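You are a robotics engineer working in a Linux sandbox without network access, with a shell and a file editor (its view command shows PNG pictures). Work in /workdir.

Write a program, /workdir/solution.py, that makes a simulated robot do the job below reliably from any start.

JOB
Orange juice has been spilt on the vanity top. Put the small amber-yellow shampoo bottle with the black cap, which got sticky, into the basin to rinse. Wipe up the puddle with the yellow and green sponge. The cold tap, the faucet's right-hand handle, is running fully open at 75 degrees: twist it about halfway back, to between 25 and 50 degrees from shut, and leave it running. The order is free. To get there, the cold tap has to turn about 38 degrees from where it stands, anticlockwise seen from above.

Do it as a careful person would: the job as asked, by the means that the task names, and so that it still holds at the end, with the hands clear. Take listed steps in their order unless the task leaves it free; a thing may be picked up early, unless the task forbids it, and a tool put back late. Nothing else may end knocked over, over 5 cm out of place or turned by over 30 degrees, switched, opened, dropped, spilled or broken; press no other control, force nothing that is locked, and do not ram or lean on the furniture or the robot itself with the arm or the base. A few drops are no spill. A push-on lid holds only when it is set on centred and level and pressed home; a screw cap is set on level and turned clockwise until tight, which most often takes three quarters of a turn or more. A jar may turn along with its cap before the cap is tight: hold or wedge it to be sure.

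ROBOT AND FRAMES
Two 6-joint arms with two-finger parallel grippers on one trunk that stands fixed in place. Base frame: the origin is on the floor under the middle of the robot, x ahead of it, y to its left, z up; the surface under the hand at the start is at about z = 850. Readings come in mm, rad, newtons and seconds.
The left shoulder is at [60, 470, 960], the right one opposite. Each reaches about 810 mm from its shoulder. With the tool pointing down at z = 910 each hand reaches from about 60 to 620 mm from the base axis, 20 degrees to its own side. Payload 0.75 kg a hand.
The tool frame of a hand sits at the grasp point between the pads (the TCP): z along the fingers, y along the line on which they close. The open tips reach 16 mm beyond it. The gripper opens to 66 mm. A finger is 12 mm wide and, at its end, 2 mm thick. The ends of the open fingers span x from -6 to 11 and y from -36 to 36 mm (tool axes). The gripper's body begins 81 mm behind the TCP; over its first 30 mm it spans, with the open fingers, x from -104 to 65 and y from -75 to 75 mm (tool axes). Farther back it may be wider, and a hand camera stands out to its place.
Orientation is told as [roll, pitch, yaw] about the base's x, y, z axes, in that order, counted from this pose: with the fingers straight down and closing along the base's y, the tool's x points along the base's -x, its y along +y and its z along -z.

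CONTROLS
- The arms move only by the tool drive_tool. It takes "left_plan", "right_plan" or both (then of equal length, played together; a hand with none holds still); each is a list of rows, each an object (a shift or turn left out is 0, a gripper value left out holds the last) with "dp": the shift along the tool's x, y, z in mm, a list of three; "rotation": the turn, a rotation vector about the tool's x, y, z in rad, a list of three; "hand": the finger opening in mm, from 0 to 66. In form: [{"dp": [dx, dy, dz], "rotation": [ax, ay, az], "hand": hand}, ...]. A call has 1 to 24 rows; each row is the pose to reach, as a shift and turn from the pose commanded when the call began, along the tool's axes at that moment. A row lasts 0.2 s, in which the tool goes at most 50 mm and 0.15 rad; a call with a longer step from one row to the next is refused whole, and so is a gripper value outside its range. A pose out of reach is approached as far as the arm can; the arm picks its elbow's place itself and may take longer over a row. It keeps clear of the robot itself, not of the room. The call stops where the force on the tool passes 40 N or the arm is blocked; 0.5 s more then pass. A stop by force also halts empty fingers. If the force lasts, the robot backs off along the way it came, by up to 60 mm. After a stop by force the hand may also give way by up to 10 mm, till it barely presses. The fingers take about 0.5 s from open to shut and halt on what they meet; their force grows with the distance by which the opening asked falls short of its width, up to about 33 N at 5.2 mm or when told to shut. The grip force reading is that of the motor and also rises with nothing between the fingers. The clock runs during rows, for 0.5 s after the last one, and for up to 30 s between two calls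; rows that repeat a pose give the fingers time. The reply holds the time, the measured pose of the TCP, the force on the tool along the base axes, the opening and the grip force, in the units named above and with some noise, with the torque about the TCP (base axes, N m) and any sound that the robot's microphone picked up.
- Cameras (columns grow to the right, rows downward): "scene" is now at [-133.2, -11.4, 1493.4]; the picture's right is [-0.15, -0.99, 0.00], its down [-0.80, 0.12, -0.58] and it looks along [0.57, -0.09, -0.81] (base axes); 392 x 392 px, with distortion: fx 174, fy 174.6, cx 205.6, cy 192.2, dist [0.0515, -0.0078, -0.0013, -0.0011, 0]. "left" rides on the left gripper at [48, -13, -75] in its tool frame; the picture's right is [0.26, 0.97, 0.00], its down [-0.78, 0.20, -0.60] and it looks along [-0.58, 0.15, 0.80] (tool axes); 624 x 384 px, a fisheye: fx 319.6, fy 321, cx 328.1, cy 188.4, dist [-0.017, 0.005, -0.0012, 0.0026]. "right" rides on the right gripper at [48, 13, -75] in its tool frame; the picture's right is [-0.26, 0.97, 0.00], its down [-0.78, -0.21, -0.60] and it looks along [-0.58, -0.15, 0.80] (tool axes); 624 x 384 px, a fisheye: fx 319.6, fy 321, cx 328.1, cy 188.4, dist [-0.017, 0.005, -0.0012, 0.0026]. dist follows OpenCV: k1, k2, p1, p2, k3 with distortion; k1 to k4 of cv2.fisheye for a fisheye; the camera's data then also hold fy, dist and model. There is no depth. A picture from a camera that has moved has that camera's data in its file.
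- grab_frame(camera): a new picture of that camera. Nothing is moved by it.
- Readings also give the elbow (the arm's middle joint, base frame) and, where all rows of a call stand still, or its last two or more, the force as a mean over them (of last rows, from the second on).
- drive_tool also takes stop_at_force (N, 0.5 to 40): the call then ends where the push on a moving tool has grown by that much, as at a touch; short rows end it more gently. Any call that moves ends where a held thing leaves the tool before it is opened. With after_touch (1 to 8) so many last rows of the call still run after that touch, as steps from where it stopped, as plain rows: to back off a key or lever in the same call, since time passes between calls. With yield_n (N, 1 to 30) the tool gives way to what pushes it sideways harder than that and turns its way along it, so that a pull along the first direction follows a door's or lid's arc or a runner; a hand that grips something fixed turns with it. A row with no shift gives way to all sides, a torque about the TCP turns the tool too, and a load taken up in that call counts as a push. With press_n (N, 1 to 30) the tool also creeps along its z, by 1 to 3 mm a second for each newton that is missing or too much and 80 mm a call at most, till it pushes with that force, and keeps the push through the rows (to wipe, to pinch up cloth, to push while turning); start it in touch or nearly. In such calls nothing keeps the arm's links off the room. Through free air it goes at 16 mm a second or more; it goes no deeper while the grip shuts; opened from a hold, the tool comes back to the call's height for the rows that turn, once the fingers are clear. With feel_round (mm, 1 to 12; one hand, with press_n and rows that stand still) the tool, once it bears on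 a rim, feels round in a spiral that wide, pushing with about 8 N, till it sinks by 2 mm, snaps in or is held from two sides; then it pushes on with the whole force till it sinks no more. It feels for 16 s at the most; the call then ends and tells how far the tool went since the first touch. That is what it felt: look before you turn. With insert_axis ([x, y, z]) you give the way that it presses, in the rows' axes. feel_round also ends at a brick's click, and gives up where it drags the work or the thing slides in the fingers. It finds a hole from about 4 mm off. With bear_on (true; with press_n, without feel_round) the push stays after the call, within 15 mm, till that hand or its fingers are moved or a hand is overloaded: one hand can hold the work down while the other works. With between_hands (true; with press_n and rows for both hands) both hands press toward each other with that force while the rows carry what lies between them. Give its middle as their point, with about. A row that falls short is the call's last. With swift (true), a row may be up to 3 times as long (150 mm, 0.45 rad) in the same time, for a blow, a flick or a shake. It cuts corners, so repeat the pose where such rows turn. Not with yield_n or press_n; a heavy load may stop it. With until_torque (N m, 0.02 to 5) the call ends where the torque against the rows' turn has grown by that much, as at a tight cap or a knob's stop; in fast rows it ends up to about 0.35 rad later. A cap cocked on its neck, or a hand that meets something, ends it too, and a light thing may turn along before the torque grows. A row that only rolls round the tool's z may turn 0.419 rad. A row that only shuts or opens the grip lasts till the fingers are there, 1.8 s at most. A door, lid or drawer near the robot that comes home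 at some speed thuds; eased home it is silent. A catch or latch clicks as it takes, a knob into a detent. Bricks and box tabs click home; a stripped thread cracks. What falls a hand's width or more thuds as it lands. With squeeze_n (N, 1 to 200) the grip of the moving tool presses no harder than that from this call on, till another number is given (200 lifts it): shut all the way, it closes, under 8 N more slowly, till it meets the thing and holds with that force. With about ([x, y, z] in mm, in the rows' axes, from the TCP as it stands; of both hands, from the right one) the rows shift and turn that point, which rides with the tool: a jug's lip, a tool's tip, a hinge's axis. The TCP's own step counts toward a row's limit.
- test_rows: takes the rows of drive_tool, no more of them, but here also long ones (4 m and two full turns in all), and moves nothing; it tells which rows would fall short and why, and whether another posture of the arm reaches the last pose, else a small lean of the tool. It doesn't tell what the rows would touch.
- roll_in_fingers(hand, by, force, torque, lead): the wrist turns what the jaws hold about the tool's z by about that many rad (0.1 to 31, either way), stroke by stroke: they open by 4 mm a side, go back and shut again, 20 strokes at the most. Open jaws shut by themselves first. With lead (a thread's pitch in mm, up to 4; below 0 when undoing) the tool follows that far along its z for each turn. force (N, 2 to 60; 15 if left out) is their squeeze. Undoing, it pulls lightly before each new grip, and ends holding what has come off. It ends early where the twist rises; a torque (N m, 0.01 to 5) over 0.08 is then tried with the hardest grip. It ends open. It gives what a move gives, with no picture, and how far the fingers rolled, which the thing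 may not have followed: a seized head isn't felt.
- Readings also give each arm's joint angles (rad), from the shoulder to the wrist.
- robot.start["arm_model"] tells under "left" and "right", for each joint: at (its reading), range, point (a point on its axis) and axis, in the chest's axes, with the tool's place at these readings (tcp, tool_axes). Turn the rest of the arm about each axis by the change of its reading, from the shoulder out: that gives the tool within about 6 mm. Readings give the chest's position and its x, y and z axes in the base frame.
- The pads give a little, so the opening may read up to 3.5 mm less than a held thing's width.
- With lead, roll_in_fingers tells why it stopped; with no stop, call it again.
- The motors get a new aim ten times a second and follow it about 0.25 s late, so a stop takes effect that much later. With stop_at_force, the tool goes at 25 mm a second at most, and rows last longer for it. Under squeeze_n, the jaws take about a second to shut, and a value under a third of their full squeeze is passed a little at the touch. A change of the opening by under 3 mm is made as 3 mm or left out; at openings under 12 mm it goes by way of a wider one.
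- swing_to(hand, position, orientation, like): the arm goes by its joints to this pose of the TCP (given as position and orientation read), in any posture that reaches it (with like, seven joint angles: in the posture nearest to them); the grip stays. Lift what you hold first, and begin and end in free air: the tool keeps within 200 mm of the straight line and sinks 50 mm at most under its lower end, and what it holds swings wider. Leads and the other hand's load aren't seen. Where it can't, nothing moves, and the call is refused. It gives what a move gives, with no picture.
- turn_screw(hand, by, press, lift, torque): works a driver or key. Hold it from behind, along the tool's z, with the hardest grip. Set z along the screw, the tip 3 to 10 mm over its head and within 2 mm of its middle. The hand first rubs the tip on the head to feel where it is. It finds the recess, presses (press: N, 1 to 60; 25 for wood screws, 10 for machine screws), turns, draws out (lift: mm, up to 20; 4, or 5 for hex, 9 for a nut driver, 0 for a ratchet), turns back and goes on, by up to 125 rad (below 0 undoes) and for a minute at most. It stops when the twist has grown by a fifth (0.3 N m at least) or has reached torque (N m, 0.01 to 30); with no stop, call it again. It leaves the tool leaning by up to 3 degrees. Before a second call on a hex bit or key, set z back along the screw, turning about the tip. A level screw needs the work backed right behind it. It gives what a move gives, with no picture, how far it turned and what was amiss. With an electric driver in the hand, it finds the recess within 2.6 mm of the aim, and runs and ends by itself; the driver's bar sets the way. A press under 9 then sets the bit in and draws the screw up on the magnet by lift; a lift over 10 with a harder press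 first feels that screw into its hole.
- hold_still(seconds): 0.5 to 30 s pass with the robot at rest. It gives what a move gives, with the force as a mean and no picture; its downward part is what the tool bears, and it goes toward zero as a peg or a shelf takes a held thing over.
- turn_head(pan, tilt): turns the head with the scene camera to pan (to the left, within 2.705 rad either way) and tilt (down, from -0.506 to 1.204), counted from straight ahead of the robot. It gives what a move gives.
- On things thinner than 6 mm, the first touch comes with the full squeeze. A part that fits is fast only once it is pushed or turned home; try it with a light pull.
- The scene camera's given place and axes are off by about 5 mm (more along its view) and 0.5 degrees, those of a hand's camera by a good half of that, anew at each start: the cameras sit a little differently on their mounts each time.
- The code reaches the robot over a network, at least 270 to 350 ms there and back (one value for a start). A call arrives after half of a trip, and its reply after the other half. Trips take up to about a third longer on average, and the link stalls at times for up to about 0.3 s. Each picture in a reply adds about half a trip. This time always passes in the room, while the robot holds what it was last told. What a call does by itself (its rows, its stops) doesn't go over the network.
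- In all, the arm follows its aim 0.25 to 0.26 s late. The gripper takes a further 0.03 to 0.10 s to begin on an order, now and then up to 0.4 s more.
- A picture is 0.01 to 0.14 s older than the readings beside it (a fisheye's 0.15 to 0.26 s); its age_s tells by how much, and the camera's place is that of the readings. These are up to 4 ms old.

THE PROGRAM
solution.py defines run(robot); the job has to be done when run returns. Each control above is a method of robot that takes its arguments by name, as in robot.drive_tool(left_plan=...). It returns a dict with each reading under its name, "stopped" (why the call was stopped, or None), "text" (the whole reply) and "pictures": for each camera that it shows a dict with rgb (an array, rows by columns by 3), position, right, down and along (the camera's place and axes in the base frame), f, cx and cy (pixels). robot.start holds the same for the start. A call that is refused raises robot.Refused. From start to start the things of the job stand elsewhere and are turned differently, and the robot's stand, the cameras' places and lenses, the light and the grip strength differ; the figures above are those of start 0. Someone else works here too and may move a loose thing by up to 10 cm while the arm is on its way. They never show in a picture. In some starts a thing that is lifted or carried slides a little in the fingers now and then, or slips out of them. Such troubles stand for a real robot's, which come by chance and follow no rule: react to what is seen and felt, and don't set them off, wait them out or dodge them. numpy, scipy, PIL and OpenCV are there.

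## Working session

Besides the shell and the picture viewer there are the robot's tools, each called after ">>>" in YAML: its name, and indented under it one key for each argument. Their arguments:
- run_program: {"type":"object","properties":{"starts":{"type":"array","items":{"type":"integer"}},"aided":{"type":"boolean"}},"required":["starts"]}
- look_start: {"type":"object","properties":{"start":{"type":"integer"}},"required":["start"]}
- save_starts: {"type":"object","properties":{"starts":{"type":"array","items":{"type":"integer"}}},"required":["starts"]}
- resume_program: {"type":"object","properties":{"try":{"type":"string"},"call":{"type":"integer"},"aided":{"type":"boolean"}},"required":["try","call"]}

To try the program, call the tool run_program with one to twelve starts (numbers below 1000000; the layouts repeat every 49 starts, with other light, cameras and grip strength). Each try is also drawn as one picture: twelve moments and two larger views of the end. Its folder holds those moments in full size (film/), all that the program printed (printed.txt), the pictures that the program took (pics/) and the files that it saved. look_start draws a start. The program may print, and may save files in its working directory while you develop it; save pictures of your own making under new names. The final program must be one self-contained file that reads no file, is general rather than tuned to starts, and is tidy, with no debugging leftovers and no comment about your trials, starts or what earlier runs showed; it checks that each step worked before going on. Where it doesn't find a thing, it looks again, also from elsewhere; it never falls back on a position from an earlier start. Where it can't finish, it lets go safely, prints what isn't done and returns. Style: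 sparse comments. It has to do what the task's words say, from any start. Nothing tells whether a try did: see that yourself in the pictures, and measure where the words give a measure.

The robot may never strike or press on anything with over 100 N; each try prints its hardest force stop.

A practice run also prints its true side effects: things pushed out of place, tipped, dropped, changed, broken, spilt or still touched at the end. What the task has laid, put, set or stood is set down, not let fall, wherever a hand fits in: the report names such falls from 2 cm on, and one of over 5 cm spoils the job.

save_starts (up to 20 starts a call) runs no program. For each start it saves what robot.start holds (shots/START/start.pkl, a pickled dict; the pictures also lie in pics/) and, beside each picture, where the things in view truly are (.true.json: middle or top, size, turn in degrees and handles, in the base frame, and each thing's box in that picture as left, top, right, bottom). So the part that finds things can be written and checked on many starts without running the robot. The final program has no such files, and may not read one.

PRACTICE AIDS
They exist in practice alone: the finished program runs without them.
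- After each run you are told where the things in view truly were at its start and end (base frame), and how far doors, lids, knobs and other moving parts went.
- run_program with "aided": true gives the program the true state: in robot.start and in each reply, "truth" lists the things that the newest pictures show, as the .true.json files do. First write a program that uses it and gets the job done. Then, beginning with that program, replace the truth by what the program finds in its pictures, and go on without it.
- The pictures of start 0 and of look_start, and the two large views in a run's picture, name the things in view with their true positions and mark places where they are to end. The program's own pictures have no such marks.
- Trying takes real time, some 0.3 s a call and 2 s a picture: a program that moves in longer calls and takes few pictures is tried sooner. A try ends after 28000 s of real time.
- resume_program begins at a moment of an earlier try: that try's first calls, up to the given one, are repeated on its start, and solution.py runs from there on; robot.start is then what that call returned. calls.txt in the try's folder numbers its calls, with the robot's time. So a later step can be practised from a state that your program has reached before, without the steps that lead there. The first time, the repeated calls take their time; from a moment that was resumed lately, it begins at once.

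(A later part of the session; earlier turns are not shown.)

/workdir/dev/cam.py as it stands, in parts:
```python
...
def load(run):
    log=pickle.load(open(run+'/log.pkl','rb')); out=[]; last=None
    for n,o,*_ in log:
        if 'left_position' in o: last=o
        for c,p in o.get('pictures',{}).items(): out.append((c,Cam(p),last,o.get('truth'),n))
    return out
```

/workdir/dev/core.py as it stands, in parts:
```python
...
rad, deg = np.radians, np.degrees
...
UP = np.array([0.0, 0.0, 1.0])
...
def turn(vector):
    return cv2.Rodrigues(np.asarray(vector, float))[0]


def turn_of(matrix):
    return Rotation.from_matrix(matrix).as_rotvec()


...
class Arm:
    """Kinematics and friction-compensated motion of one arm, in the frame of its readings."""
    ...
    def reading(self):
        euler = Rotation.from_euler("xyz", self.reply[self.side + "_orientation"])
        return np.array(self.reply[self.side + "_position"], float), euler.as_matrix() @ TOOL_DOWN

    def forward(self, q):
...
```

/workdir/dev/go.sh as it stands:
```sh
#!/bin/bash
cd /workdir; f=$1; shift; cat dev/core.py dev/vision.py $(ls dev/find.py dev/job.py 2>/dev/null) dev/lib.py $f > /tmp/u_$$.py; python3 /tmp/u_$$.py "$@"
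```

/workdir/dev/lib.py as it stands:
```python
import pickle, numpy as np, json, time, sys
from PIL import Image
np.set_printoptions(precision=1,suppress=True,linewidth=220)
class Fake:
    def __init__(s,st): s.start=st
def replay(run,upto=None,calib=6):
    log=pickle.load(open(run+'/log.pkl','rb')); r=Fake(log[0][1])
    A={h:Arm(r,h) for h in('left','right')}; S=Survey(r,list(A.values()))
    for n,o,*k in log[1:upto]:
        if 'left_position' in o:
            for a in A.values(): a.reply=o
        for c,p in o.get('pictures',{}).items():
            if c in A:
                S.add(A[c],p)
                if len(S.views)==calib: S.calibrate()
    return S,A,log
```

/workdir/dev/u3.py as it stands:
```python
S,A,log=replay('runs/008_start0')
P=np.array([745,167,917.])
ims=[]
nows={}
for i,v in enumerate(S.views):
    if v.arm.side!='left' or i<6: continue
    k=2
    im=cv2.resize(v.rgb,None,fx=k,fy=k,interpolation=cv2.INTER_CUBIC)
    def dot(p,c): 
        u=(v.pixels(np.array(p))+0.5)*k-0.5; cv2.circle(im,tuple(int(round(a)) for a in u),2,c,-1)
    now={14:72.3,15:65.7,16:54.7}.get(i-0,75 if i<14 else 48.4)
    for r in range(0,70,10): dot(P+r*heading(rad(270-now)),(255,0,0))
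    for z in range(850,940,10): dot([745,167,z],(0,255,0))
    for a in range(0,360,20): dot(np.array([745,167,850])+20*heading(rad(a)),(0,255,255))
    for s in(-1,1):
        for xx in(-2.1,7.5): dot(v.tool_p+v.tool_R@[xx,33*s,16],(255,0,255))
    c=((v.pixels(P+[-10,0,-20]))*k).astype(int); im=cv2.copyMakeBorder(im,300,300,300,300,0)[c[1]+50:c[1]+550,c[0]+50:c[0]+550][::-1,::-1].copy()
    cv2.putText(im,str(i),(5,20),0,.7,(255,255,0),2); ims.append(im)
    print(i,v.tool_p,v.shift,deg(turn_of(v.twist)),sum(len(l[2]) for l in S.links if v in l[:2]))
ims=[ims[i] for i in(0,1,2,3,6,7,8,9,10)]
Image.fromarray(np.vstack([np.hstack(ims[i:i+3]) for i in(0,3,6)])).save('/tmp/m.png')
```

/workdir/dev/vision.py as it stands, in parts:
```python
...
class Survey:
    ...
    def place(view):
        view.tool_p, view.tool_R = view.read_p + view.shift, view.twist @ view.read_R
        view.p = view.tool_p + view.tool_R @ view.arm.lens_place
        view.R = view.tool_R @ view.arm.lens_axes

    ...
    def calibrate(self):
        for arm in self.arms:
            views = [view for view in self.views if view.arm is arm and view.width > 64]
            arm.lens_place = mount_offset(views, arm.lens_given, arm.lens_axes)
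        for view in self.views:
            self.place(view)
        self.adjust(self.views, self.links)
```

View /tmp/m.png

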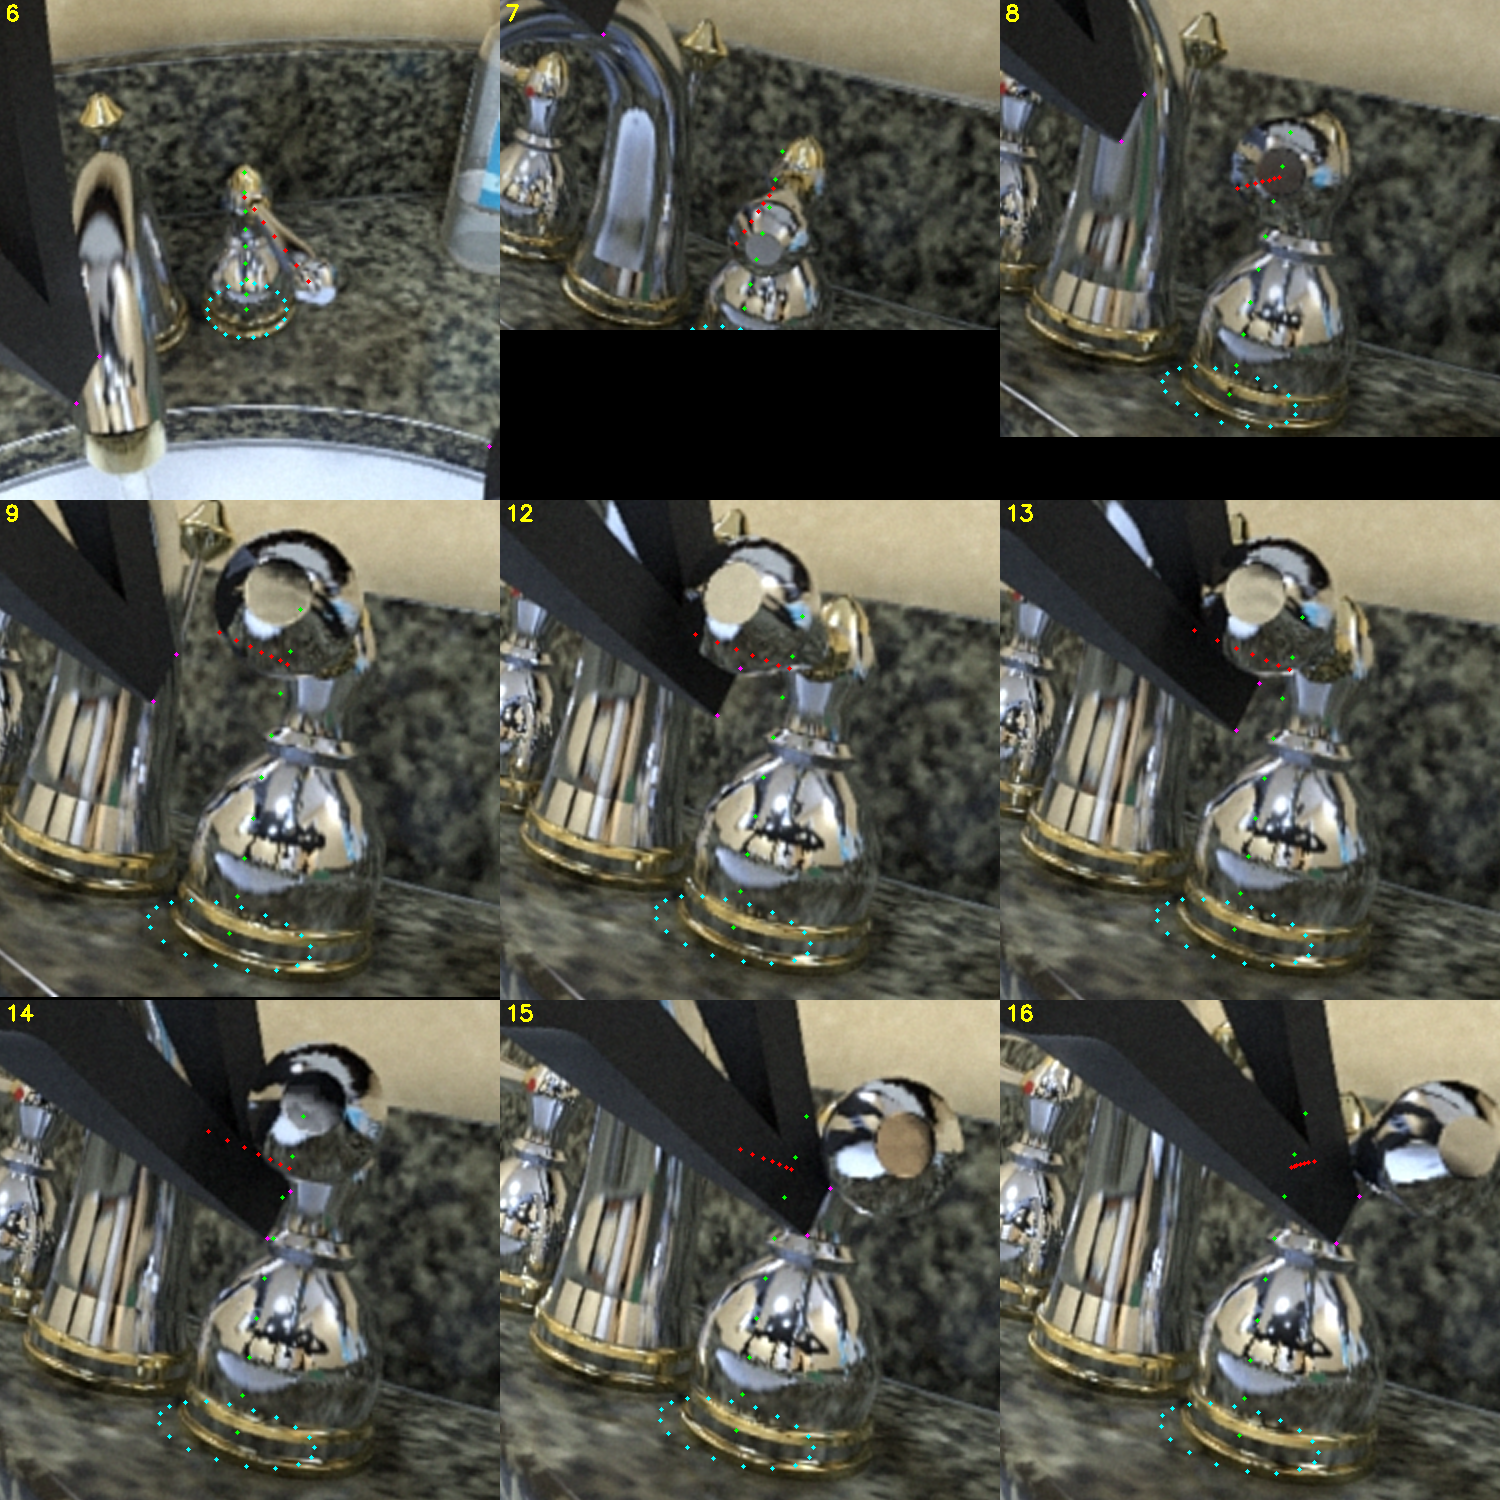

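```bash
cd /workdir && cat > dev/u4.py <<'E'
for run in sys.argv[1:]:
    S,A,log=replay(run); S.calibrate()
    for side,a in A.items():
        V=[v for v in S.views if v.arm is a and v.matched]
        W=np.array([1,1,1,200,200,200.])
        Js=[a.forward(v.joints)[2] for v in V]; y=[np.r_[v.shift,turn_of(v.twist)]*W for v in V]
        J=np.vstack(Js); Y=np.concatenate(y)
        dq=np.linalg.lstsq(J,Y,rcond=None)[0]
        print(run,side,'dq deg',deg(dq))
        for v,j,yy in zip(V,Js,y):
            r=yy-j@dq
            print('  ',S.views.index(v),v.tool_p,'z',v.tool_R[:,2]*10,'q',v.joints,'shift',v.shift,'tw',deg(turn_of(v.twist)),'res',r[:3],deg(r[3:]/200))
    print([(S.views.index(l[0]),S.views.index(l[1]),len(l[2])) for l in S.links])
E
dev/go.sh dev/u4.py runs/008_start0 runs/007_start4
```

```text
runs/008_start0 left dq deg [-0.8 -1.4  1.2  4.8 -1.1  1.1]
   0 [ 268.4  113.3 1099. ] z [ -0.7  -0.2 -10. ] q [1.  0.2 1.2 0.  1.8 1. ] shift [ 1.7 -0.5  0.2] tw [-1.9  3.6  0.9] res [12.2  2.5 -3.4] [ 1.5  0.2 -0. ]
   3 [ 332.2  215.7 1058.6] z [ -0.6  -0.5 -10. ] q [0.7 0.  1.5 0.  1.6 0.7] shift [ 1.2 -4.6  0.1] tw [-3.   3.2  1.7] res [11.3  1.9 -2.3] [ 1.3  0.8 -0.1]
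   5 [ 435.9  149.8 1038.4] z [ -0.2  -0.3 -10. ] q [ 0.7  0.5  1.  -0.   1.7  0.7] shift [ 1.9 -2.  -0.4] tw [-3.1  3.1  1.2] res [ 9.6  4.3 -5.2] [ 1.3  0.9 -0. ]
   6 [ 572.1  182.3 1007.6] z [ 1.4 -0.7 -9.9] q [ 0.5  0.9  0.2 -0.1  1.8  0. ] shift [ 2.2 -1.4 -1.3] tw [-3.4  2.3  0.2] res [ 5.4  6.  -8. ] [1.1 1.1 0.3]
   7 [626.1 124.2 982.1] z [ 8.5  1.5 -5. ] q [ 0.8  0.8  1.  -1.2  0.9  1.4] shift [-0.7  5.5  0.9] tw [-4.8  4.   2. ] res [1.9 0.8 5.5] [-0.   1.2  0.7]
   8 [657.5 125.3 939.7] z [ 8.6  1.2 -4.9] q [ 0.7  0.9  0.9 -1.2  0.8  1.5] shift [-1.9  3.   2. ] tw [-4.9  4.8  1.8] res [-0.1 -2.5  5.7] [0.  2.1 0.3]
   9 [689.3 127.6 921.4] z [ 8.6  1.2 -5. ] q [ 0.7  1.   0.7 -1.2  0.8  1.4] shift [ 0.2  1.  -0.5] tw [-4.9  4.8  1.8] res [ 1.2 -3.   2.1] [0.1 2.3 0.6]
   10 [686.7 120.  923.9] z [ 8.6  1.2 -5. ] q [ 0.7  1.   0.7 -1.2  0.8  1.4] shift [-0.1  0.3 -0. ] tw [-5.   4.9  1.6] res [ 0.8 -3.5  2.6] [0.1 2.3 0.5]
   11 [687.4 116.8 923.8] z [ 8.6  1.2 -5. ] q [ 0.7  1.1  0.7 -1.1  0.9  1.3] shift [-0.2 -0.3 -0. ] tw [-5.   5.   1.5] res [ 0.4 -3.8  2.7] [0.  2.4 0.5]
   12 [689.2 111.3 923.2] z [ 8.6  1.1 -4.9] q [ 0.7  1.1  0.6 -1.1  0.9  1.3] shift [-0.3 -0.7 -0.1] tw [-5.   5.   1.5] res [ 0.1 -3.9  2.4] [0.  2.5 0.5]
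   13 [690.1 107.8 921. ] z [ 8.6  0.9 -5. ] q [ 0.7  1.1  0.6 -1.1  0.8  1.3] shift [-0.1 -1.   0.2] tw [-5.1  5.   1.5] res [ 0.3 -4.2  2.4] [-0.   2.5  0.5]
   14 [692.6 103.7 920.4] z [ 8.7  0.5 -5. ] q [ 0.7  1.1  0.6 -1.1  0.8  1.3] shift [ 0.4 -0.5  0.6] tw [-5.1  5.   1.5] res [ 0.7 -3.7  2.2] [-0.   2.5  0.5]
   15 [695.2  97.4 924.8] z [ 8.7  0.2 -5. ] q [ 0.7  1.1  0.6 -1.1  0.8  1.2] shift [ 1.  -1.1  1.1] tw [-5.   5.1  1.4] res [ 1.3 -4.1  2.2] [0.  2.5 0.5]
   16 [697.8  94.1 922.9] z [ 8.7 -0.1 -4.9] q [ 0.7  1.1  0.6 -1.1  0.7  1.2] shift [ 1.3 -1.1  1.3] tw [-5.1  5.1  1.5] res [ 1.5 -4.3  1.8] [-0.   2.5  0.5]
   17 [694.8  91.8 922.3] z [ 8.7 -0.1 -5. ] q [ 0.7  1.1  0.6 -1.1  0.7  1.2] shift [ 0.8 -1.   1.1] tw [-5.   5.1  1.3] res [ 1.  -4.1  1.7] [0.1 2.5 0.3]
   18 [694.5  91.4 923.3] z [ 8.7 -0.1 -5. ] q [ 0.7  1.1  0.6 -1.1  0.7  1.2] shift [ 0.6 -1.8  1.5] tw [-5.   5.1  1.4] res [ 0.8 -4.8  2.1] [0.1 2.5 0.4]
   19 [627.9 101.5 993.4] z [ 8.8  0.6 -4.7] q [ 0.8  0.8  1.  -1.2  0.8  1.4] shift [-0.5  4.6  5.4] tw [-5.1  4.   1.9] res [ 1.5 -0.6  9.2] [-0.3  1.   0.6]
runs/008_start0 right dq deg [-2.4 -1.4  1.6  5.4 -1.9 -0.8]
   1 [ 322.3 -142.8 1034.7] z [ -0.6   0.7 -10. ] q [0.9 0.2 1.4 0.  1.6 0.9] shift [-2.5 -0.7  1.9] tw [ 4.7  3.2 -1.7] res [-1.4 -0.4 -0.1] [0.  0.1 0. ]
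   2 [ 329.6 -331.2 1062.2] z [  0.  -0. -10.] q [ 0.5 -0.2  1.7 -0.1  1.6  0.1] shift [-2.4  3.3 -1.8] tw [ 5.6  1.2 -1.5] res [ 2.4 -0.4  1. ] [ 0.1 -0.1 -0. ]
   4 [ 380.6 -214.7 1070.6] z [ -0.5  -0.3 -10. ] q [ 0.7  0.2  1.2 -0.1  1.8  0.6] shift [-2.5 -1.1 -0.9] tw [ 5.2  2.3 -0.9] res [-1.2 -0.7 -1. ] [ 0.1 -0.  -0. ]
[(1, 0, 360), (2, 1, 554), (2, 0, 296), (3, 0, 365), (3, 1, 270), (3, 2, 64), (4, 1, 552), (4, 2, 678), (4, 0, 187), (4, 3, 206), (5, 3, 195), (5, 0, 30), (5, 1, 173), (5, 4, 128), (5, 2, 42), (6, 5, 245), (6, 3, 62), (6, 1, 115), (6, 4, 37), (7, 6, 47), (7, 5, 26), (8, 7, 75), (8, 6, 31), (9, 8, 130), (9, 7, 37), (10, 9, 279), (10, 8, 131), (10, 7, 35), (11, 10, 324), (11, 9, 227), (11, 8, 114), (11, 7, 29), (12, 11, 261), (12, 10, 246), (12, 9, 170), (12, 8, 96), (13, 12, 280), (13, 10, 180), (13, 11, 212), (13, 9, 135), (13, 8, 74), (14, 13, 266), (14, 12, 209), (14, 10, 148), (14, 11, 156), (14, 9, 91), (15, 14, 172), (15, 13, 171), (15, 12, 179), (15, 11, 151), (15, 10, 129), (16, 15, 232), (16, 14, 166), (16, 13, 167), (16, 12, 148), (16, 11, 110), (17, 16, 259), (17, 15, 186), (17, 14, 157), (17, 13, 150), (17, 12, 132), (18, 17, 294), (18, 16, 272), (18, 15, 221), (18, 14, 171), (18, 13, 157), (19, 7, 239), (19, 8, 83)]
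runs/007_start4 left dq deg [-0.3 -0.4  0.6  1.  -0.9 -1.6]
   0 [ 319.6  151.3 1033.1] z [ -0.1  -0.1 -10. ] q [0.9 0.2 1.4 0.  1.5 0.9] shift [-0.5 -1.2 -0.1] tw [-1.5  0.2 -1.2] res [ 0.1 -0.4  0.5] [-0.4 -0.2 -0. ]
   3 [ 329.2  218.2 1060. ] z [ -0.   -0.2 -10. ] q [0.7 0.  1.5 0.  1.6 0.7] shift [-0.3 -1.4  0. ] tw [-1.5  0.  -1.2] res [ 0.5 -0.3  0.9] [-0.3 -0.2  0. ]
   4 [ 328.5  218.9 1060. ] z [ -0.1  -0.2 -10. ] q [0.7 0.  1.5 0.  1.6 0.7] shift [-0.5 -1.2 -0.2] tw [-1.5  0.  -1.2] res [ 0.3 -0.1  0.6] [-0.3 -0.2  0. ]
   6 [ 327.7  219.6 1059.8] z [ -0.1  -0.2 -10. ] q [0.7 0.  1.5 0.  1.6 0.7] shift [-0.5 -1.4 -0.4] tw [-1.5  0.  -1.2] res [ 0.2 -0.3  0.5] [-0.3 -0.2  0. ]
   8 [ 327.8  219.6 1059.8] z [ -0.1  -0.2 -10. ] q [0.7 0.  1.5 0.  1.6 0.7] shift [-0.4 -1.5 -0.4] tw [-1.5  0.  -1.2] res [ 0.3 -0.3  0.5] [-0.3 -0.2 -0. ]
   13 [ 448.1  148.7 1051.6] z [ -0.1  -0.2 -10. ] q [0.7 0.6 0.7 0.  1.8 0.7] shift [ 0.1  0.  -0.4] tw [-1.4 -0.  -1.4] res [-0.5  1.  -0.5] [-0.3 -0.2  0.1]
   14 [ 518.   192.7 1085.5] z [ 1.8 -0.3 -9.8] q [ 0.6  0.7  0.5 -0.1  1.8  0.5] shift [-0.4  0.4 -0.7] tw [-1.1 -0.2 -1.6] res [-1.5  1.3 -1. ] [-0.2 -0.2  0.1]
   15 [ 579.8  231.  1049.6] z [ 2.4 -1.3 -9.6] q [0.4 0.7 0.6 0.  1.6 0. ] shift [-0.4  0.6 -0.2] tw [-0.9 -0.5 -1.5] res [-1.4  1.2 -1.1] [-0.2 -0.2 -0. ]
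   16 [ 624.9  296.3 1010. ] z [ 1.8 -0.7 -9.8] q [ 0.3  0.9  0.2 -0.   1.8 -0.7] shift [ 0.2  0.1 -1.3] tw [-0.9 -0.1 -1.5] res [-1.5  0.5 -2.3] [-0.1  0.3  0.1]
   17 [ 556.3  117.7 1038.5] z [ 3.3 -1.6 -9.3] q [ 0.6  0.8  0.4 -0.1  1.5  1. ] shift [-0.2  0.8  0.1] tw [-0.8 -0.4 -1.5] res [-1.4  1.5 -0.8] [-0.2 -0.3  0. ]
   18 [598.6 181.2 973.1] z [ 6.2  1.  -7.7] q [ 0.6  0.6  1.1 -0.6  1.   1. ] shift [-1.3  0.9 -0.9] tw [-0.3  0.2 -1.3] res [-1.2  0.6 -0. ] [-0.1 -0.3 -0.1]
   19 [559.8 354.7 957.9] z [ 4.1 -6.6 -6.2] q [-0.   0.3  1.7  1.1  0.9 -1.7] shift [0.6 2.1 0.2] tw [ 0.  -1.4  0. ] res [-0.9 -1.2 -1.2] [-0.1 -0.2 -0.4]
runs/007_start4 right dq deg [-1.9 -0.1  0.1  3.8 -0.1  0.1]
   1 [ 330.3 -129.9 1032.5] z [ -0.5   0.3 -10. ] q [ 0.9  0.3  1.3 -0.   1.6  0.9] shift [-0.1 -1.7  0.8] tw [ 2.3  2.5 -2. ] res [-1.  -1.   0.6] [-0.1 -0.4 -0. ]
   2 [ 329.4 -249.4 1059.6] z [ -0.4   0.5 -10. ] q [ 0.7 -0.   1.6  0.   1.6  0.7] shift [ 0.1  1.1 -0.2] tw [ 3.  2. -2.] res [ 1.1 -0.2 -0.3] [-0.  -0.3 -0. ]
   5 [ 328.6 -249.9 1059.4] z [ -0.4   0.5 -10. ] q [ 0.7 -0.   1.6  0.   1.6  0.7] shift [-0.1  0.9  0. ] tw [ 3.  2. -2.] res [ 1.  -0.5 -0.2] [-0.  -0.3 -0. ]
   7 [ 328.6 -250.1 1059.4] z [ -0.4   0.5 -10. ] q [ 0.7 -0.   1.6  0.   1.6  0.7] shift [-0.1  0.8 -0. ] tw [ 3.  2. -2.] res [ 1.  -0.6 -0.2] [-0.  -0.3 -0. ]
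   9 [ 328.8 -250.2 1059.4] z [ -0.4   0.5 -10. ] q [ 0.7 -0.   1.6  0.   1.6  0.7] shift [-0.1  0.8 -0.1] tw [ 3.   2.  -2.1] res [ 1.  -0.6 -0.2] [-0.  -0.3 -0.1]
   10 [ 401.  -199.8 1001.9] z [-0.4  2.3 -9.7] q [ 0.6  0.2  1.5  0.2  1.3 -1. ] shift [ 1.3 -0.   2.2] tw [ 3.4  2.6 -2.4] res [-0.7  0.6  0.1] [0.3 0.5 0.1]
   11 [ 401.  -199.8 1001.9] z [-0.4  2.3 -9.7] q [ 0.6  0.2  1.5  0.2  1.3 -1. ] shift [ 1.3 -0.   2.1] tw [ 3.4  2.6 -2.4] res [-0.7  0.6 -0. ] [0.3 0.5 0.2]
   12 [ 401.1 -199.8 1001.9] z [-0.4  2.3 -9.7] q [ 0.6  0.2  1.5  0.2  1.3 -1. ] shift [ 1.3 -0.   2.1] tw [ 3.4  2.6 -2.4] res [-0.7  0.6  0. ] [0.3 0.5 0.1]
[(1, 0, 256), (2, 1, 609), (2, 0, 161), (3, 0, 630), (3, 1, 211), (3, 2, 159), (4, 3, 1052), (4, 0, 620), (4, 1, 248), (4, 2, 164), (5, 2, 1062), (5, 1, 606), (5, 0, 159), (5, 3, 155), (5, 4, 157), (6, 4, 1073), (6, 3, 986), (6, 0, 591), (6, 1, 273), (6, 2, 181), (7, 5, 1101), (7, 2, 874), (7, 1, 573), (7, 0, 138), (7, 3, 139), (8, 6, 1226), (8, 4, 1033), (8, 3, 920), (8, 0, 584), (8, 1, 359), (9, 7, 955), (9, 5, 797), (9, 2, 715), (9, 1, 548), (9, 0, 222), (10, 9, 198), (10, 5, 245), (10, 7, 161), (10, 2, 358), (10, 1, 325), (11, 10, 1462), (11, 9, 206), (11, 5, 235), (11, 7, 158), (11, 2, 346), (12, 11, 1501), (12, 10, 1437), (12, 9, 205), (12, 5, 226), (12, 7, 164), (13, 0, 166), (13, 4, 244), (13, 3, 204), (13, 8, 313), (13, 6, 288), (14, 13, 278), (14, 3, 45), (14, 4, 30), (14, 8, 146), (14, 6, 53), (15, 14, 411), (15, 13, 222), (15, 3, 96), (15, 4, 77), (15, 8, 212), (16, 15, 131), (16, 14, 38), (16, 13, 48), (16, 3, 25), (17, 14, 217), (17, 13, 131), (17, 15, 149), (17, 0, 89), (17, 3, 46), (18, 17, 285), (18, 14, 118), (18, 15, 156), (18, 13, 76), (18, 0, 34), (19, 16, 94), (19, 15, 95), (19, 18, 48)]
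```

```bash
cd /workdir && cat > dev/u4.py <<'E'
from scipy.optimize import least_squares
run='runs/008_start0'
S,A,log=replay(run)
allv=S.views; S.views=allv[:7]; S.links=[l for l in S.links if l[0] in S.views and l[1] in S.views]; S.calibrate()
W=np.array([1,1,1,200,200,200.])
def pred(x,v):
    a=v.arm; dq=x[3:9] if a.side=='left' else x[9:15]
    p0,R0,_=a.forward(v.joints); p1,R1,_=a.forward(v.joints+dq)
    G=turn(UP*x[2]); c=np.array([450,0,0]); p1=G@(p1-c)+c+[x[0],x[1],0]
    return np.r_[p1-p0,turn_of(G@R1@R0.T)]
def f(x): return np.r_[np.concatenate([(pred(x,v)-np.r_[v.shift,turn_of(v.twist)])*W for v in S.views]),x[3:]*5]
x=least_squares(f,np.zeros(15),x_scale=[1,1]+[.01]*13).x
print(x[:2],deg(x[2]),deg(x[3:9]),deg(x[9:]))
for v in allv:
    p=pred(x,v); print(allv.index(v),v.arm.side,v.shift,deg(turn_of(v.twist)),'pred',p[:3],deg(p[3:]), 'fk-read',v.arm.forward(v.joints)[0]-v.read_p)
E
dev/go.sh dev/u4.py
```

```text
[ 1.7 -3.9] 0.03567093580933592 [-2.  -0.3  0.3  4.2  0.4  0.2] [-2.  -0.9  1.   5.4 -1.7 -0.9]
0 left [ 0.5 -0.2  1.2] [-1.8  3.6  1.4] pred [ 0.1 -1.7  1. ] [-1.8  3.8  1.4] fk-read [0.1 0.4 0.6]
1 right [-1.4 -0.4  2.5] [ 4.7  3.2 -1.2] pred [-0.4 -0.2  2.3] [ 4.7  3.1 -1.3] fk-read [ 0.1  0.1 -0.6]
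2 right [ 0.1  3.1 -1.2] [ 5.6  1.2 -1. ] pred [-1.8  3.4 -1.5] [ 5.5  1.3 -1. ] fk-read [ 0.3  0.6 -0. ]
3 left [-0.6 -3.5  1.1] [-3.   3.1  2.1] pred [-1.8 -3.6  0.8] [-2.9  3.2  2.2] fk-read [-0.2 -0.6  0.5]
4 right [-0.8 -0.5 -0.2] [ 5.2  2.2 -0.4] pred [ 0.  -0.1  0.4] [ 5.2  2.3 -0.4] fk-read [-0.  -1.3  0.4]
5 left [ 0.8 -0.1  0.4] [-3.1  3.1  1.6] pred [ 1.1 -0.3  0.8] [-2.9  3.1  1.7] fk-read [-0.6  0.6  0.2]
6 left [ 1.4  1.7 -0.4] [-3.4  2.3  0.6] pred [2.7 2.5 0.3] [-3.2  2.3  0.6] fk-read [-0.1  0.9  2. ]
7 left [ 1.9  7.1 -2.5] [-4.2  3.2  3.4] pred [ 7.4 16.1 -9.5] [-3.   2.9  3.4] fk-read [-0.2  0.3 -1.1]
8 left [ 1.1  7.2 -2.5] [-4.1  3.1  3.3] pred [ 7.9 18.  -8.8] [-3.1  2.7  3.6] fk-read [-0.7  0.2 -0. ]
9 left [ 3.   6.1 -3.8] [-4.2  3.2  3.2] pred [ 8.  17.8 -8.6] [-3.2  2.7  3.3] fk-read [-0.   0.9 -0.3]
10 left [ 2.9  5.6 -3.5] [-4.3  3.3  3. ] pred [ 8.3 17.5 -8.7] [-3.2  2.7  3.3] fk-read [ 0.   0.7 -0.8]
11 left [ 2.6  5.1 -3.5] [-4.3  3.3  2.8] pred [ 8.4 17.2 -8.9] [-3.2  2.8  3.2] fk-read [-0.3  0.2 -0.6]
12 left [ 2.7  5.  -3.6] [-4.4  3.4  2.8] pred [ 8.7 17.1 -8.9] [-3.2  2.8  3.1] fk-read [-0.2  0.3 -0.5]
13 left [ 3.   4.9 -3.2] [-4.4  3.4  2.8] pred [ 8.8 17.1 -8.6] [-3.2  2.8  3.1] fk-read [-0.1  0.3 -0.3]
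14 left [ 3.5  5.4 -2.7] [-4.5  3.5  2.7] pred [ 9.1 17.2 -8.3] [-3.2  2.8  3.1] fk-read [ 0.   0.6 -0.5]
15 left [ 3.9  5.  -2.4] [-4.4  3.4  2.7] pred [ 9.4 17.  -8. ] [-3.2  2.8  3. ] fk-read [-0.4  0.2 -0.4]
16 left [ 4.4  5.  -2.2] [-4.5  3.5  2.7] pred [ 9.7 17.3 -7.6] [-3.3  2.8  3.1] fk-read [ 0.1  0.4 -0.7]
17 left [ 3.9  5.2 -2.4] [-4.4  3.4  2.5] pred [ 9.7 17.2 -7.6] [-3.2  2.8  3.1] fk-read [ 0.2  1.1 -1.2]
18 left [ 3.7  4.3 -2. ] [-4.4  3.5  2.6] pred [ 9.7 17.  -7.6] [-3.2  2.8  3.1] fk-read [-0.5 -0.5 -0.3]
19 left [2.  5.9 1.9] [-4.4  3.2  3.2] pred [ 8.9 16.6 -9. ] [-3.   3.   3.4] fk-read [ 0.1 -0.6  0.5]
```

```bash
cd /workdir && cat dev/u4.py > dev/u5.py && cat >> dev/u5.py <<'E'
for v in allv[7:]:
    p=pred(x,v); v.shift=p[:3]; v.twist=turn(p[3:]); S.place(v)
S.views=allv
E
sed 1d dev/u3.py | sed 's/{14:72.3,15:65.7,16:54.7}.get(i-0,75 if i<14 else 48.4)/{13:72.3,14:65.7,15:54.7}.get(i,75 if i<14 else 48.4)/' >> dev/u5.py; dev/go.sh dev/u5.py | tail -14
```

```text
6 [ 571.3  185.4 1008.5] [ 1.4  1.7 -0.4] [-3.4  2.3  0.6] 459
7 [634.2 134.7 971.6] [ 7.4 16.1 -9.5] [-3.   2.9  3.4] 0
8 [667.3 140.3 928.9] [ 7.9 18.  -8.8] [-3.1  2.7  3.6] 0
9 [697.1 144.3 913.3] [ 8.  17.8 -8.6] [-3.2  2.7  3.3] 0
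10 [695.1 137.2 915.2] [ 8.3 17.5 -8.7] [-3.2  2.7  3.3] 0
11 [696.  134.4 915. ] [ 8.4 17.2 -8.9] [-3.2  2.8  3.2] 0
12 [698.2 129.  914.4] [ 8.7 17.1 -8.9] [-3.2  2.8  3.1] 0
13 [698.9 125.9 912.2] [ 8.8 17.1 -8.6] [-3.2  2.8  3.1] 0
14 [701.3 121.4 911.5] [ 9.1 17.2 -8.3] [-3.2  2.8  3.1] 0
15 [703.6 115.5 915.7] [ 9.4 17.  -8. ] [-3.2  2.8  3. ] 0
16 [706.2 112.5 914.1] [ 9.7 17.3 -7.6] [-3.3  2.8  3.1] 0
17 [703.8 110.  913.6] [ 9.7 17.2 -7.6] [-3.2  2.8  3.1] 0
18 [703.6 110.2 914.1] [ 9.7 17.  -7.6] [-3.2  2.8  3.1] 0
19 [637.2 113.5 979. ] [ 8.9 16.6 -9. ] [-3.   3.   3.4] 0
```

View /tmp/m.png

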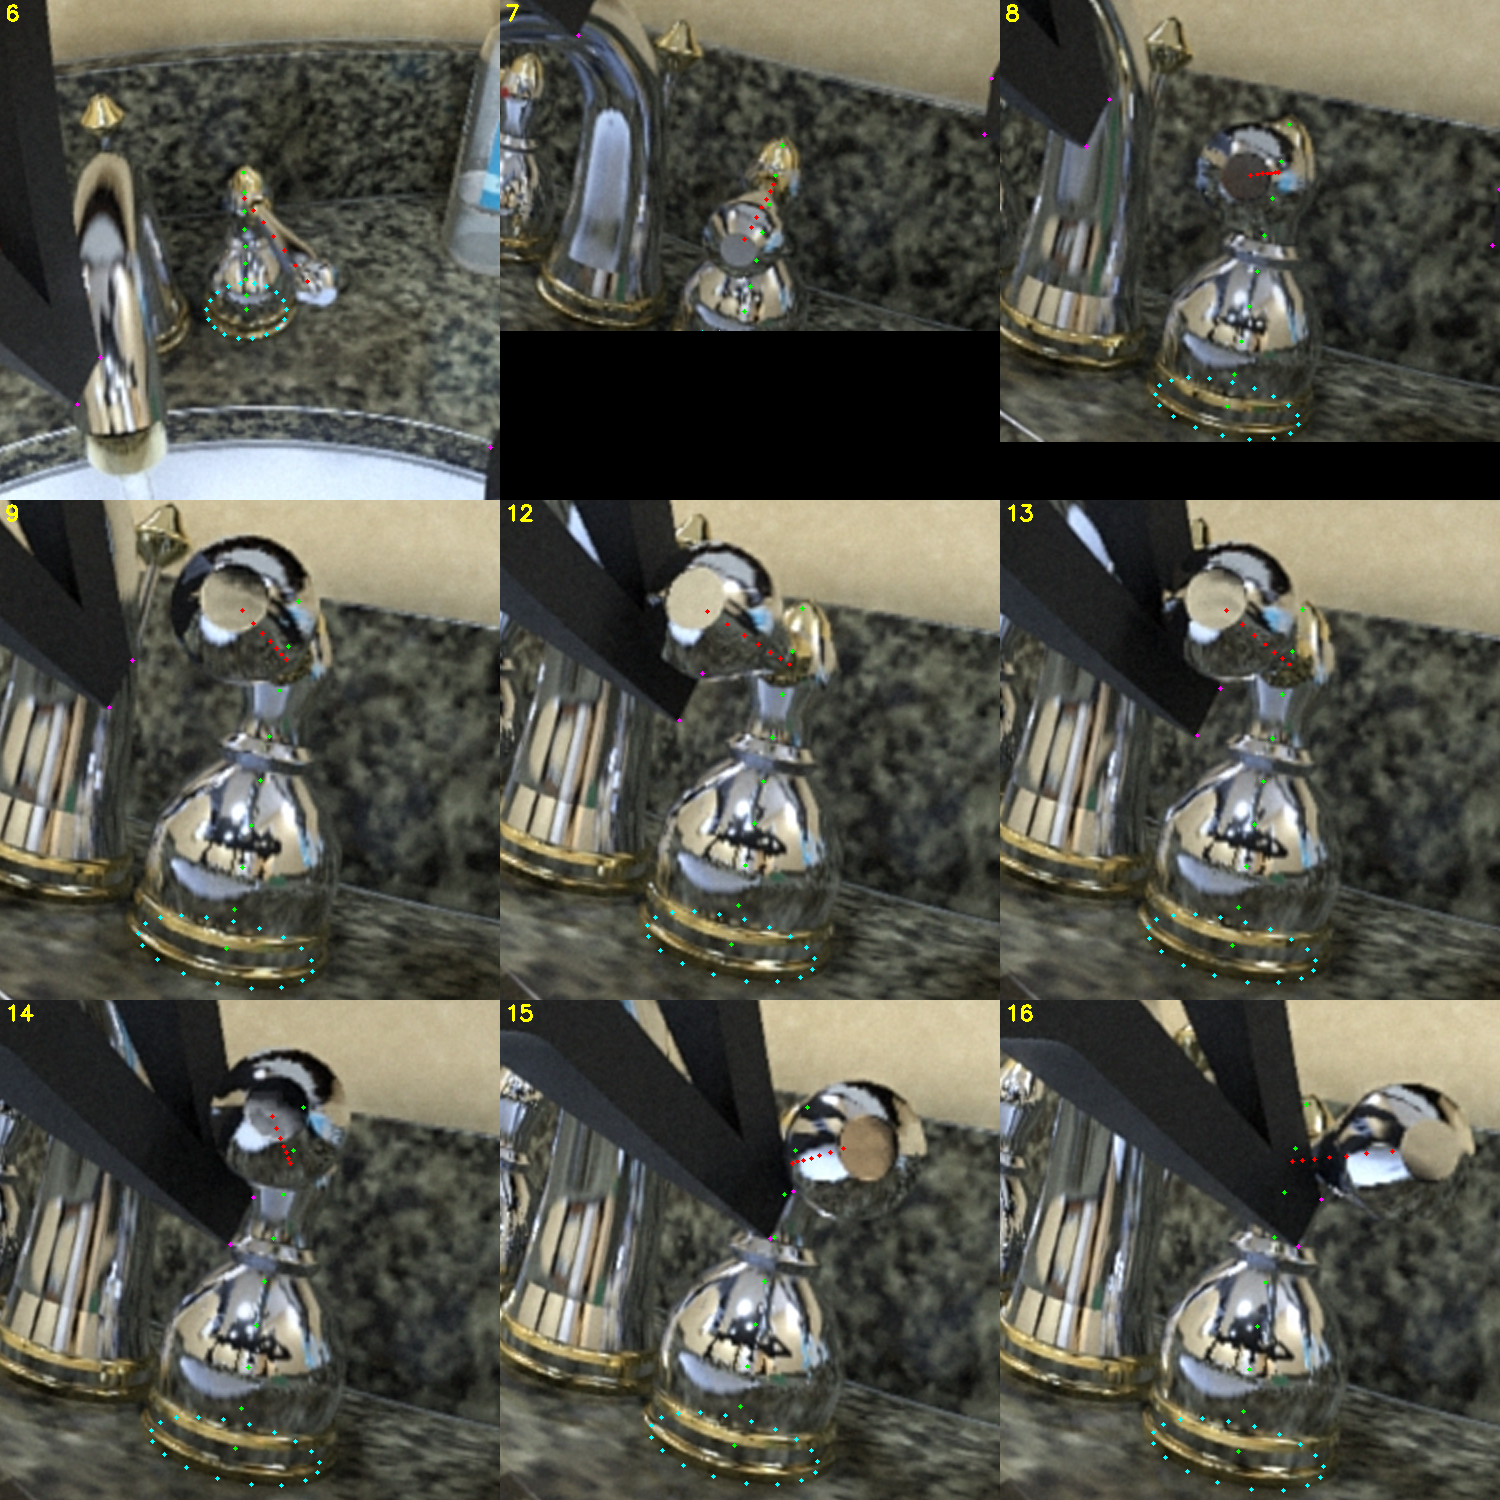

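```bash
cd /workdir && cat > dev/u6.py <<'E'
np.set_printoptions(precision=3)
log=pickle.load(open('runs/008_start0/log.pkl','rb')); r=Fake(log[0][1]); A={h:Arm(r,h) for h in('left','right')}
for n,o,k in log[1:]:
    if 'left_position' in o:
        for h in ('right','left'):
            a=A[h]; a.reply=o; p,R=a.reading(); f=a.forward(a.joints)
            print(h[0],p,a.joints,(f[0]-p).round(1),(turn_of(f[1]@R.T)*1e3).round(1),end=' ')
        print()
E
dev/go.sh dev/u6.py | cut -c1-230
```

```text
r [ 332.2 -333.6 1064. ] [ 0.529 -0.164  1.745 -0.099  1.592  0.133] [ 0.1 -0.2 -0.1] [ 0.1  1.2 -2.1] l [ 266.4  113.6 1098.8] [1.044 0.206 1.173 0.003 1.777 1.044] [0.1 0.7 0. ] [ 1.  -0.1  0.3] 
r [ 332.  -334.4 1063.8] [ 0.529 -0.166  1.747 -0.099  1.592  0.131] [-0.2  0.3  0.1] [ 0.9 -0.5 -0.1] l [ 330.6  219.6 1059.1] [0.747 0.035 1.532 0.    1.581 0.749] [ 0.2  0.1 -0. ] [-0.6 -0.2 -1.1] 
r [ 382.5 -214.8 1071.6] [ 0.71   0.243  1.216 -0.087  1.768  0.642] [ 0.6 -0.2  0.4] [-0.1 -0.9 -1. ] l [ 330.8  220.1 1058.9] [0.745 0.033 1.534 0.    1.58  0.749] [0.2 0.4 0.3] [-1.3 -0.9  0.9] 
r [ 383.1 -213.5 1071.3] [ 0.712  0.248  1.211 -0.087  1.77   0.644] [ 0.2 -0.2  0.1] [-1.3 -1.6  0.8] l [ 433.2  152.4 1039.4] [ 0.721  0.476  0.963 -0.038  1.691  0.703] [ 0.2 -0.1 -0.3] [ 0.2  0.9 -0.7] 
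r [ 383.1 -213.5 1071.3] [ 0.712  0.248  1.21  -0.087  1.77   0.644] [ 0.3 -0.1  0.3] [-0.7 -2.4  0.8] l [ 569.5  184.  1010.5] [ 0.541  0.935  0.234 -0.091  1.815  0.038] [0.4 0.6 0.4] [ 0.3 -0.7  0.5] 
r [ 383.1 -213.5 1071.3] [ 0.712  0.25   1.21  -0.087  1.77   0.644] [ 0.5  0.1 -0.5] [-2.  -0.9  0.8] l [626.1 118.5 980.6] [ 0.778  0.782  1.004 -1.169  0.93   1.45 ] [ 0.5  0.4 -0.5] [-0.1  0.5  0.6] 
r [ 383.1 -213.4 1071.3] [ 0.712  0.25   1.21  -0.087  1.77   0.644] [ 0.5 -0.  -0.5] [-2.  -0.9  0.8] l [658.8 122.5 937.8] [ 0.731  0.904  0.935 -1.243  0.84   1.491] [-0.1  0.  -0.1] [-1.   0.9  1. ] 
r [ 383.1 -213.4 1071.3] [ 0.712  0.25   1.21  -0.087  1.77   0.644] [ 0.5 -0.  -0.5] [-2.  -0.9  0.8] l [688.8 126.8 921.8] [ 0.689  1.028  0.744 -1.176  0.824  1.37 ] [ 0.2  0.7 -0.2] [-1.5  0.4  1.5] 
r [ 383.1 -213.4 1071.3] [ 0.712  0.25   1.21  -0.087  1.77   0.644] [ 0.5 -0.  -0.5] [-2.  -0.9  0.8] l [686.5 119.7 924. ] [ 0.7    1.04   0.716 -1.166  0.836  1.356] [ 0.3  0.7 -0.8] [1.9 1.4 0.7] 
r [ 383.1 -213.4 1071.3] [ 0.712  0.25   1.21  -0.087  1.77   0.644] [ 0.5 -0.  -0.5] [-2.  -0.9  0.8] l [687.2 117.3 923.7] [ 0.705  1.063  0.67  -1.15   0.857  1.349] [ 0.2  0.1 -0.4] [ 0.9 -1.   0. ] 
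r [ 383.1 -213.4 1071.3] [ 0.712  0.25   1.21  -0.087  1.77   0.644] [ 0.5 -0.  -0.5] [-2.  -0.9  0.8] l [688.9 111.9 923. ] [ 0.707  1.084  0.632 -1.138  0.853  1.319] [ 0.4  0.4 -0.2] [-0.1  0.9 -1.6] 
r [ 383.1 -213.4 1071.3] [ 0.712  0.25   1.21  -0.087  1.77   0.644] [ 0.5 -0.  -0.5] [-2.  -0.9  0.8] l [689.6 108.4 920.9] [ 0.705  1.084  0.637 -1.131  0.829  1.302] [ 0.5  0.7 -0.3] [-0.2  0.8  0.9] 
r [ 383.1 -213.4 1071.3] [ 0.712  0.25   1.21  -0.087  1.77   0.644] [ 0.5 -0.  -0.5] [-2.  -0.9  0.8] l [692.  104.4 920.1] [ 0.7    1.084  0.639 -1.117  0.792  1.264] [ 0.2  0.4 -0.8] [-1.   0.9 -0.2] 
r [ 383.1 -213.4 1071.3] [ 0.712  0.25   1.21  -0.087  1.77   0.644] [ 0.5 -0.  -0.5] [-2.  -0.9  0.8] l [693.8  98.7 923.5] [ 0.698  1.084  0.625 -1.091  0.764  1.236] [-0.  -0.1 -0.2] [ 1.2 -1.2 -1.5] 
r [ 383.1 -213.4 1071.3] [ 0.712  0.25   1.21  -0.087  1.77   0.644] [ 0.5 -0.  -0.5] [-2.  -0.9  0.8] l [696.2  95.2 921.6] [ 0.691  1.084  0.635 -1.091  0.721  1.206] [ 0.4  0.4 -0.6] [0.9 0.3 1.2] 
r [ 383.1 -213.4 1071.3] [ 0.712  0.25   1.21  -0.087  1.77   0.644] [ 0.5 -0.  -0.5] [-2.  -0.9  0.8] l [693.9  92.8 920.5] [ 0.696  1.084  0.635 -1.086  0.73   1.197] [ 0.3  1.2 -0.5] [0.7 0.6 0.6] 
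r [ 383.1 -213.4 1071.3] [ 0.712  0.25   1.21  -0.087  1.77   0.644] [ 0.5 -0.  -0.5] [-2.  -0.9  0.8] l [693.6  92.9 921.5] [ 0.698  1.084  0.628 -1.075  0.735  1.203] [-0.2 -0.2 -0. ] [-0.5  0.4 -2.3] 
r [ 383.1 -213.4 1071.3] [ 0.712  0.25   1.21  -0.087  1.77   0.644] [ 0.5 -0.  -0.5] [-2.  -0.9  0.8] l [689.8 101.2 918.2] [ 0.705  1.08   0.656 -1.138  0.784  1.293] [ 0.4  0.9 -0.3] [-0.7 -0.2  0.2] 
r [ 383.1 -213.4 1071.3] [ 0.712  0.25   1.21  -0.087  1.77   0.644] [ 0.5 -0.  -0.5] [-2.  -0.9  0.8] l [628.6  96.4 988.8] [ 0.787  0.78   1.    -1.199  0.84   1.4  ] [-0.1 -0.1 -0.3] [-0.7  0.7  0.8] 
```

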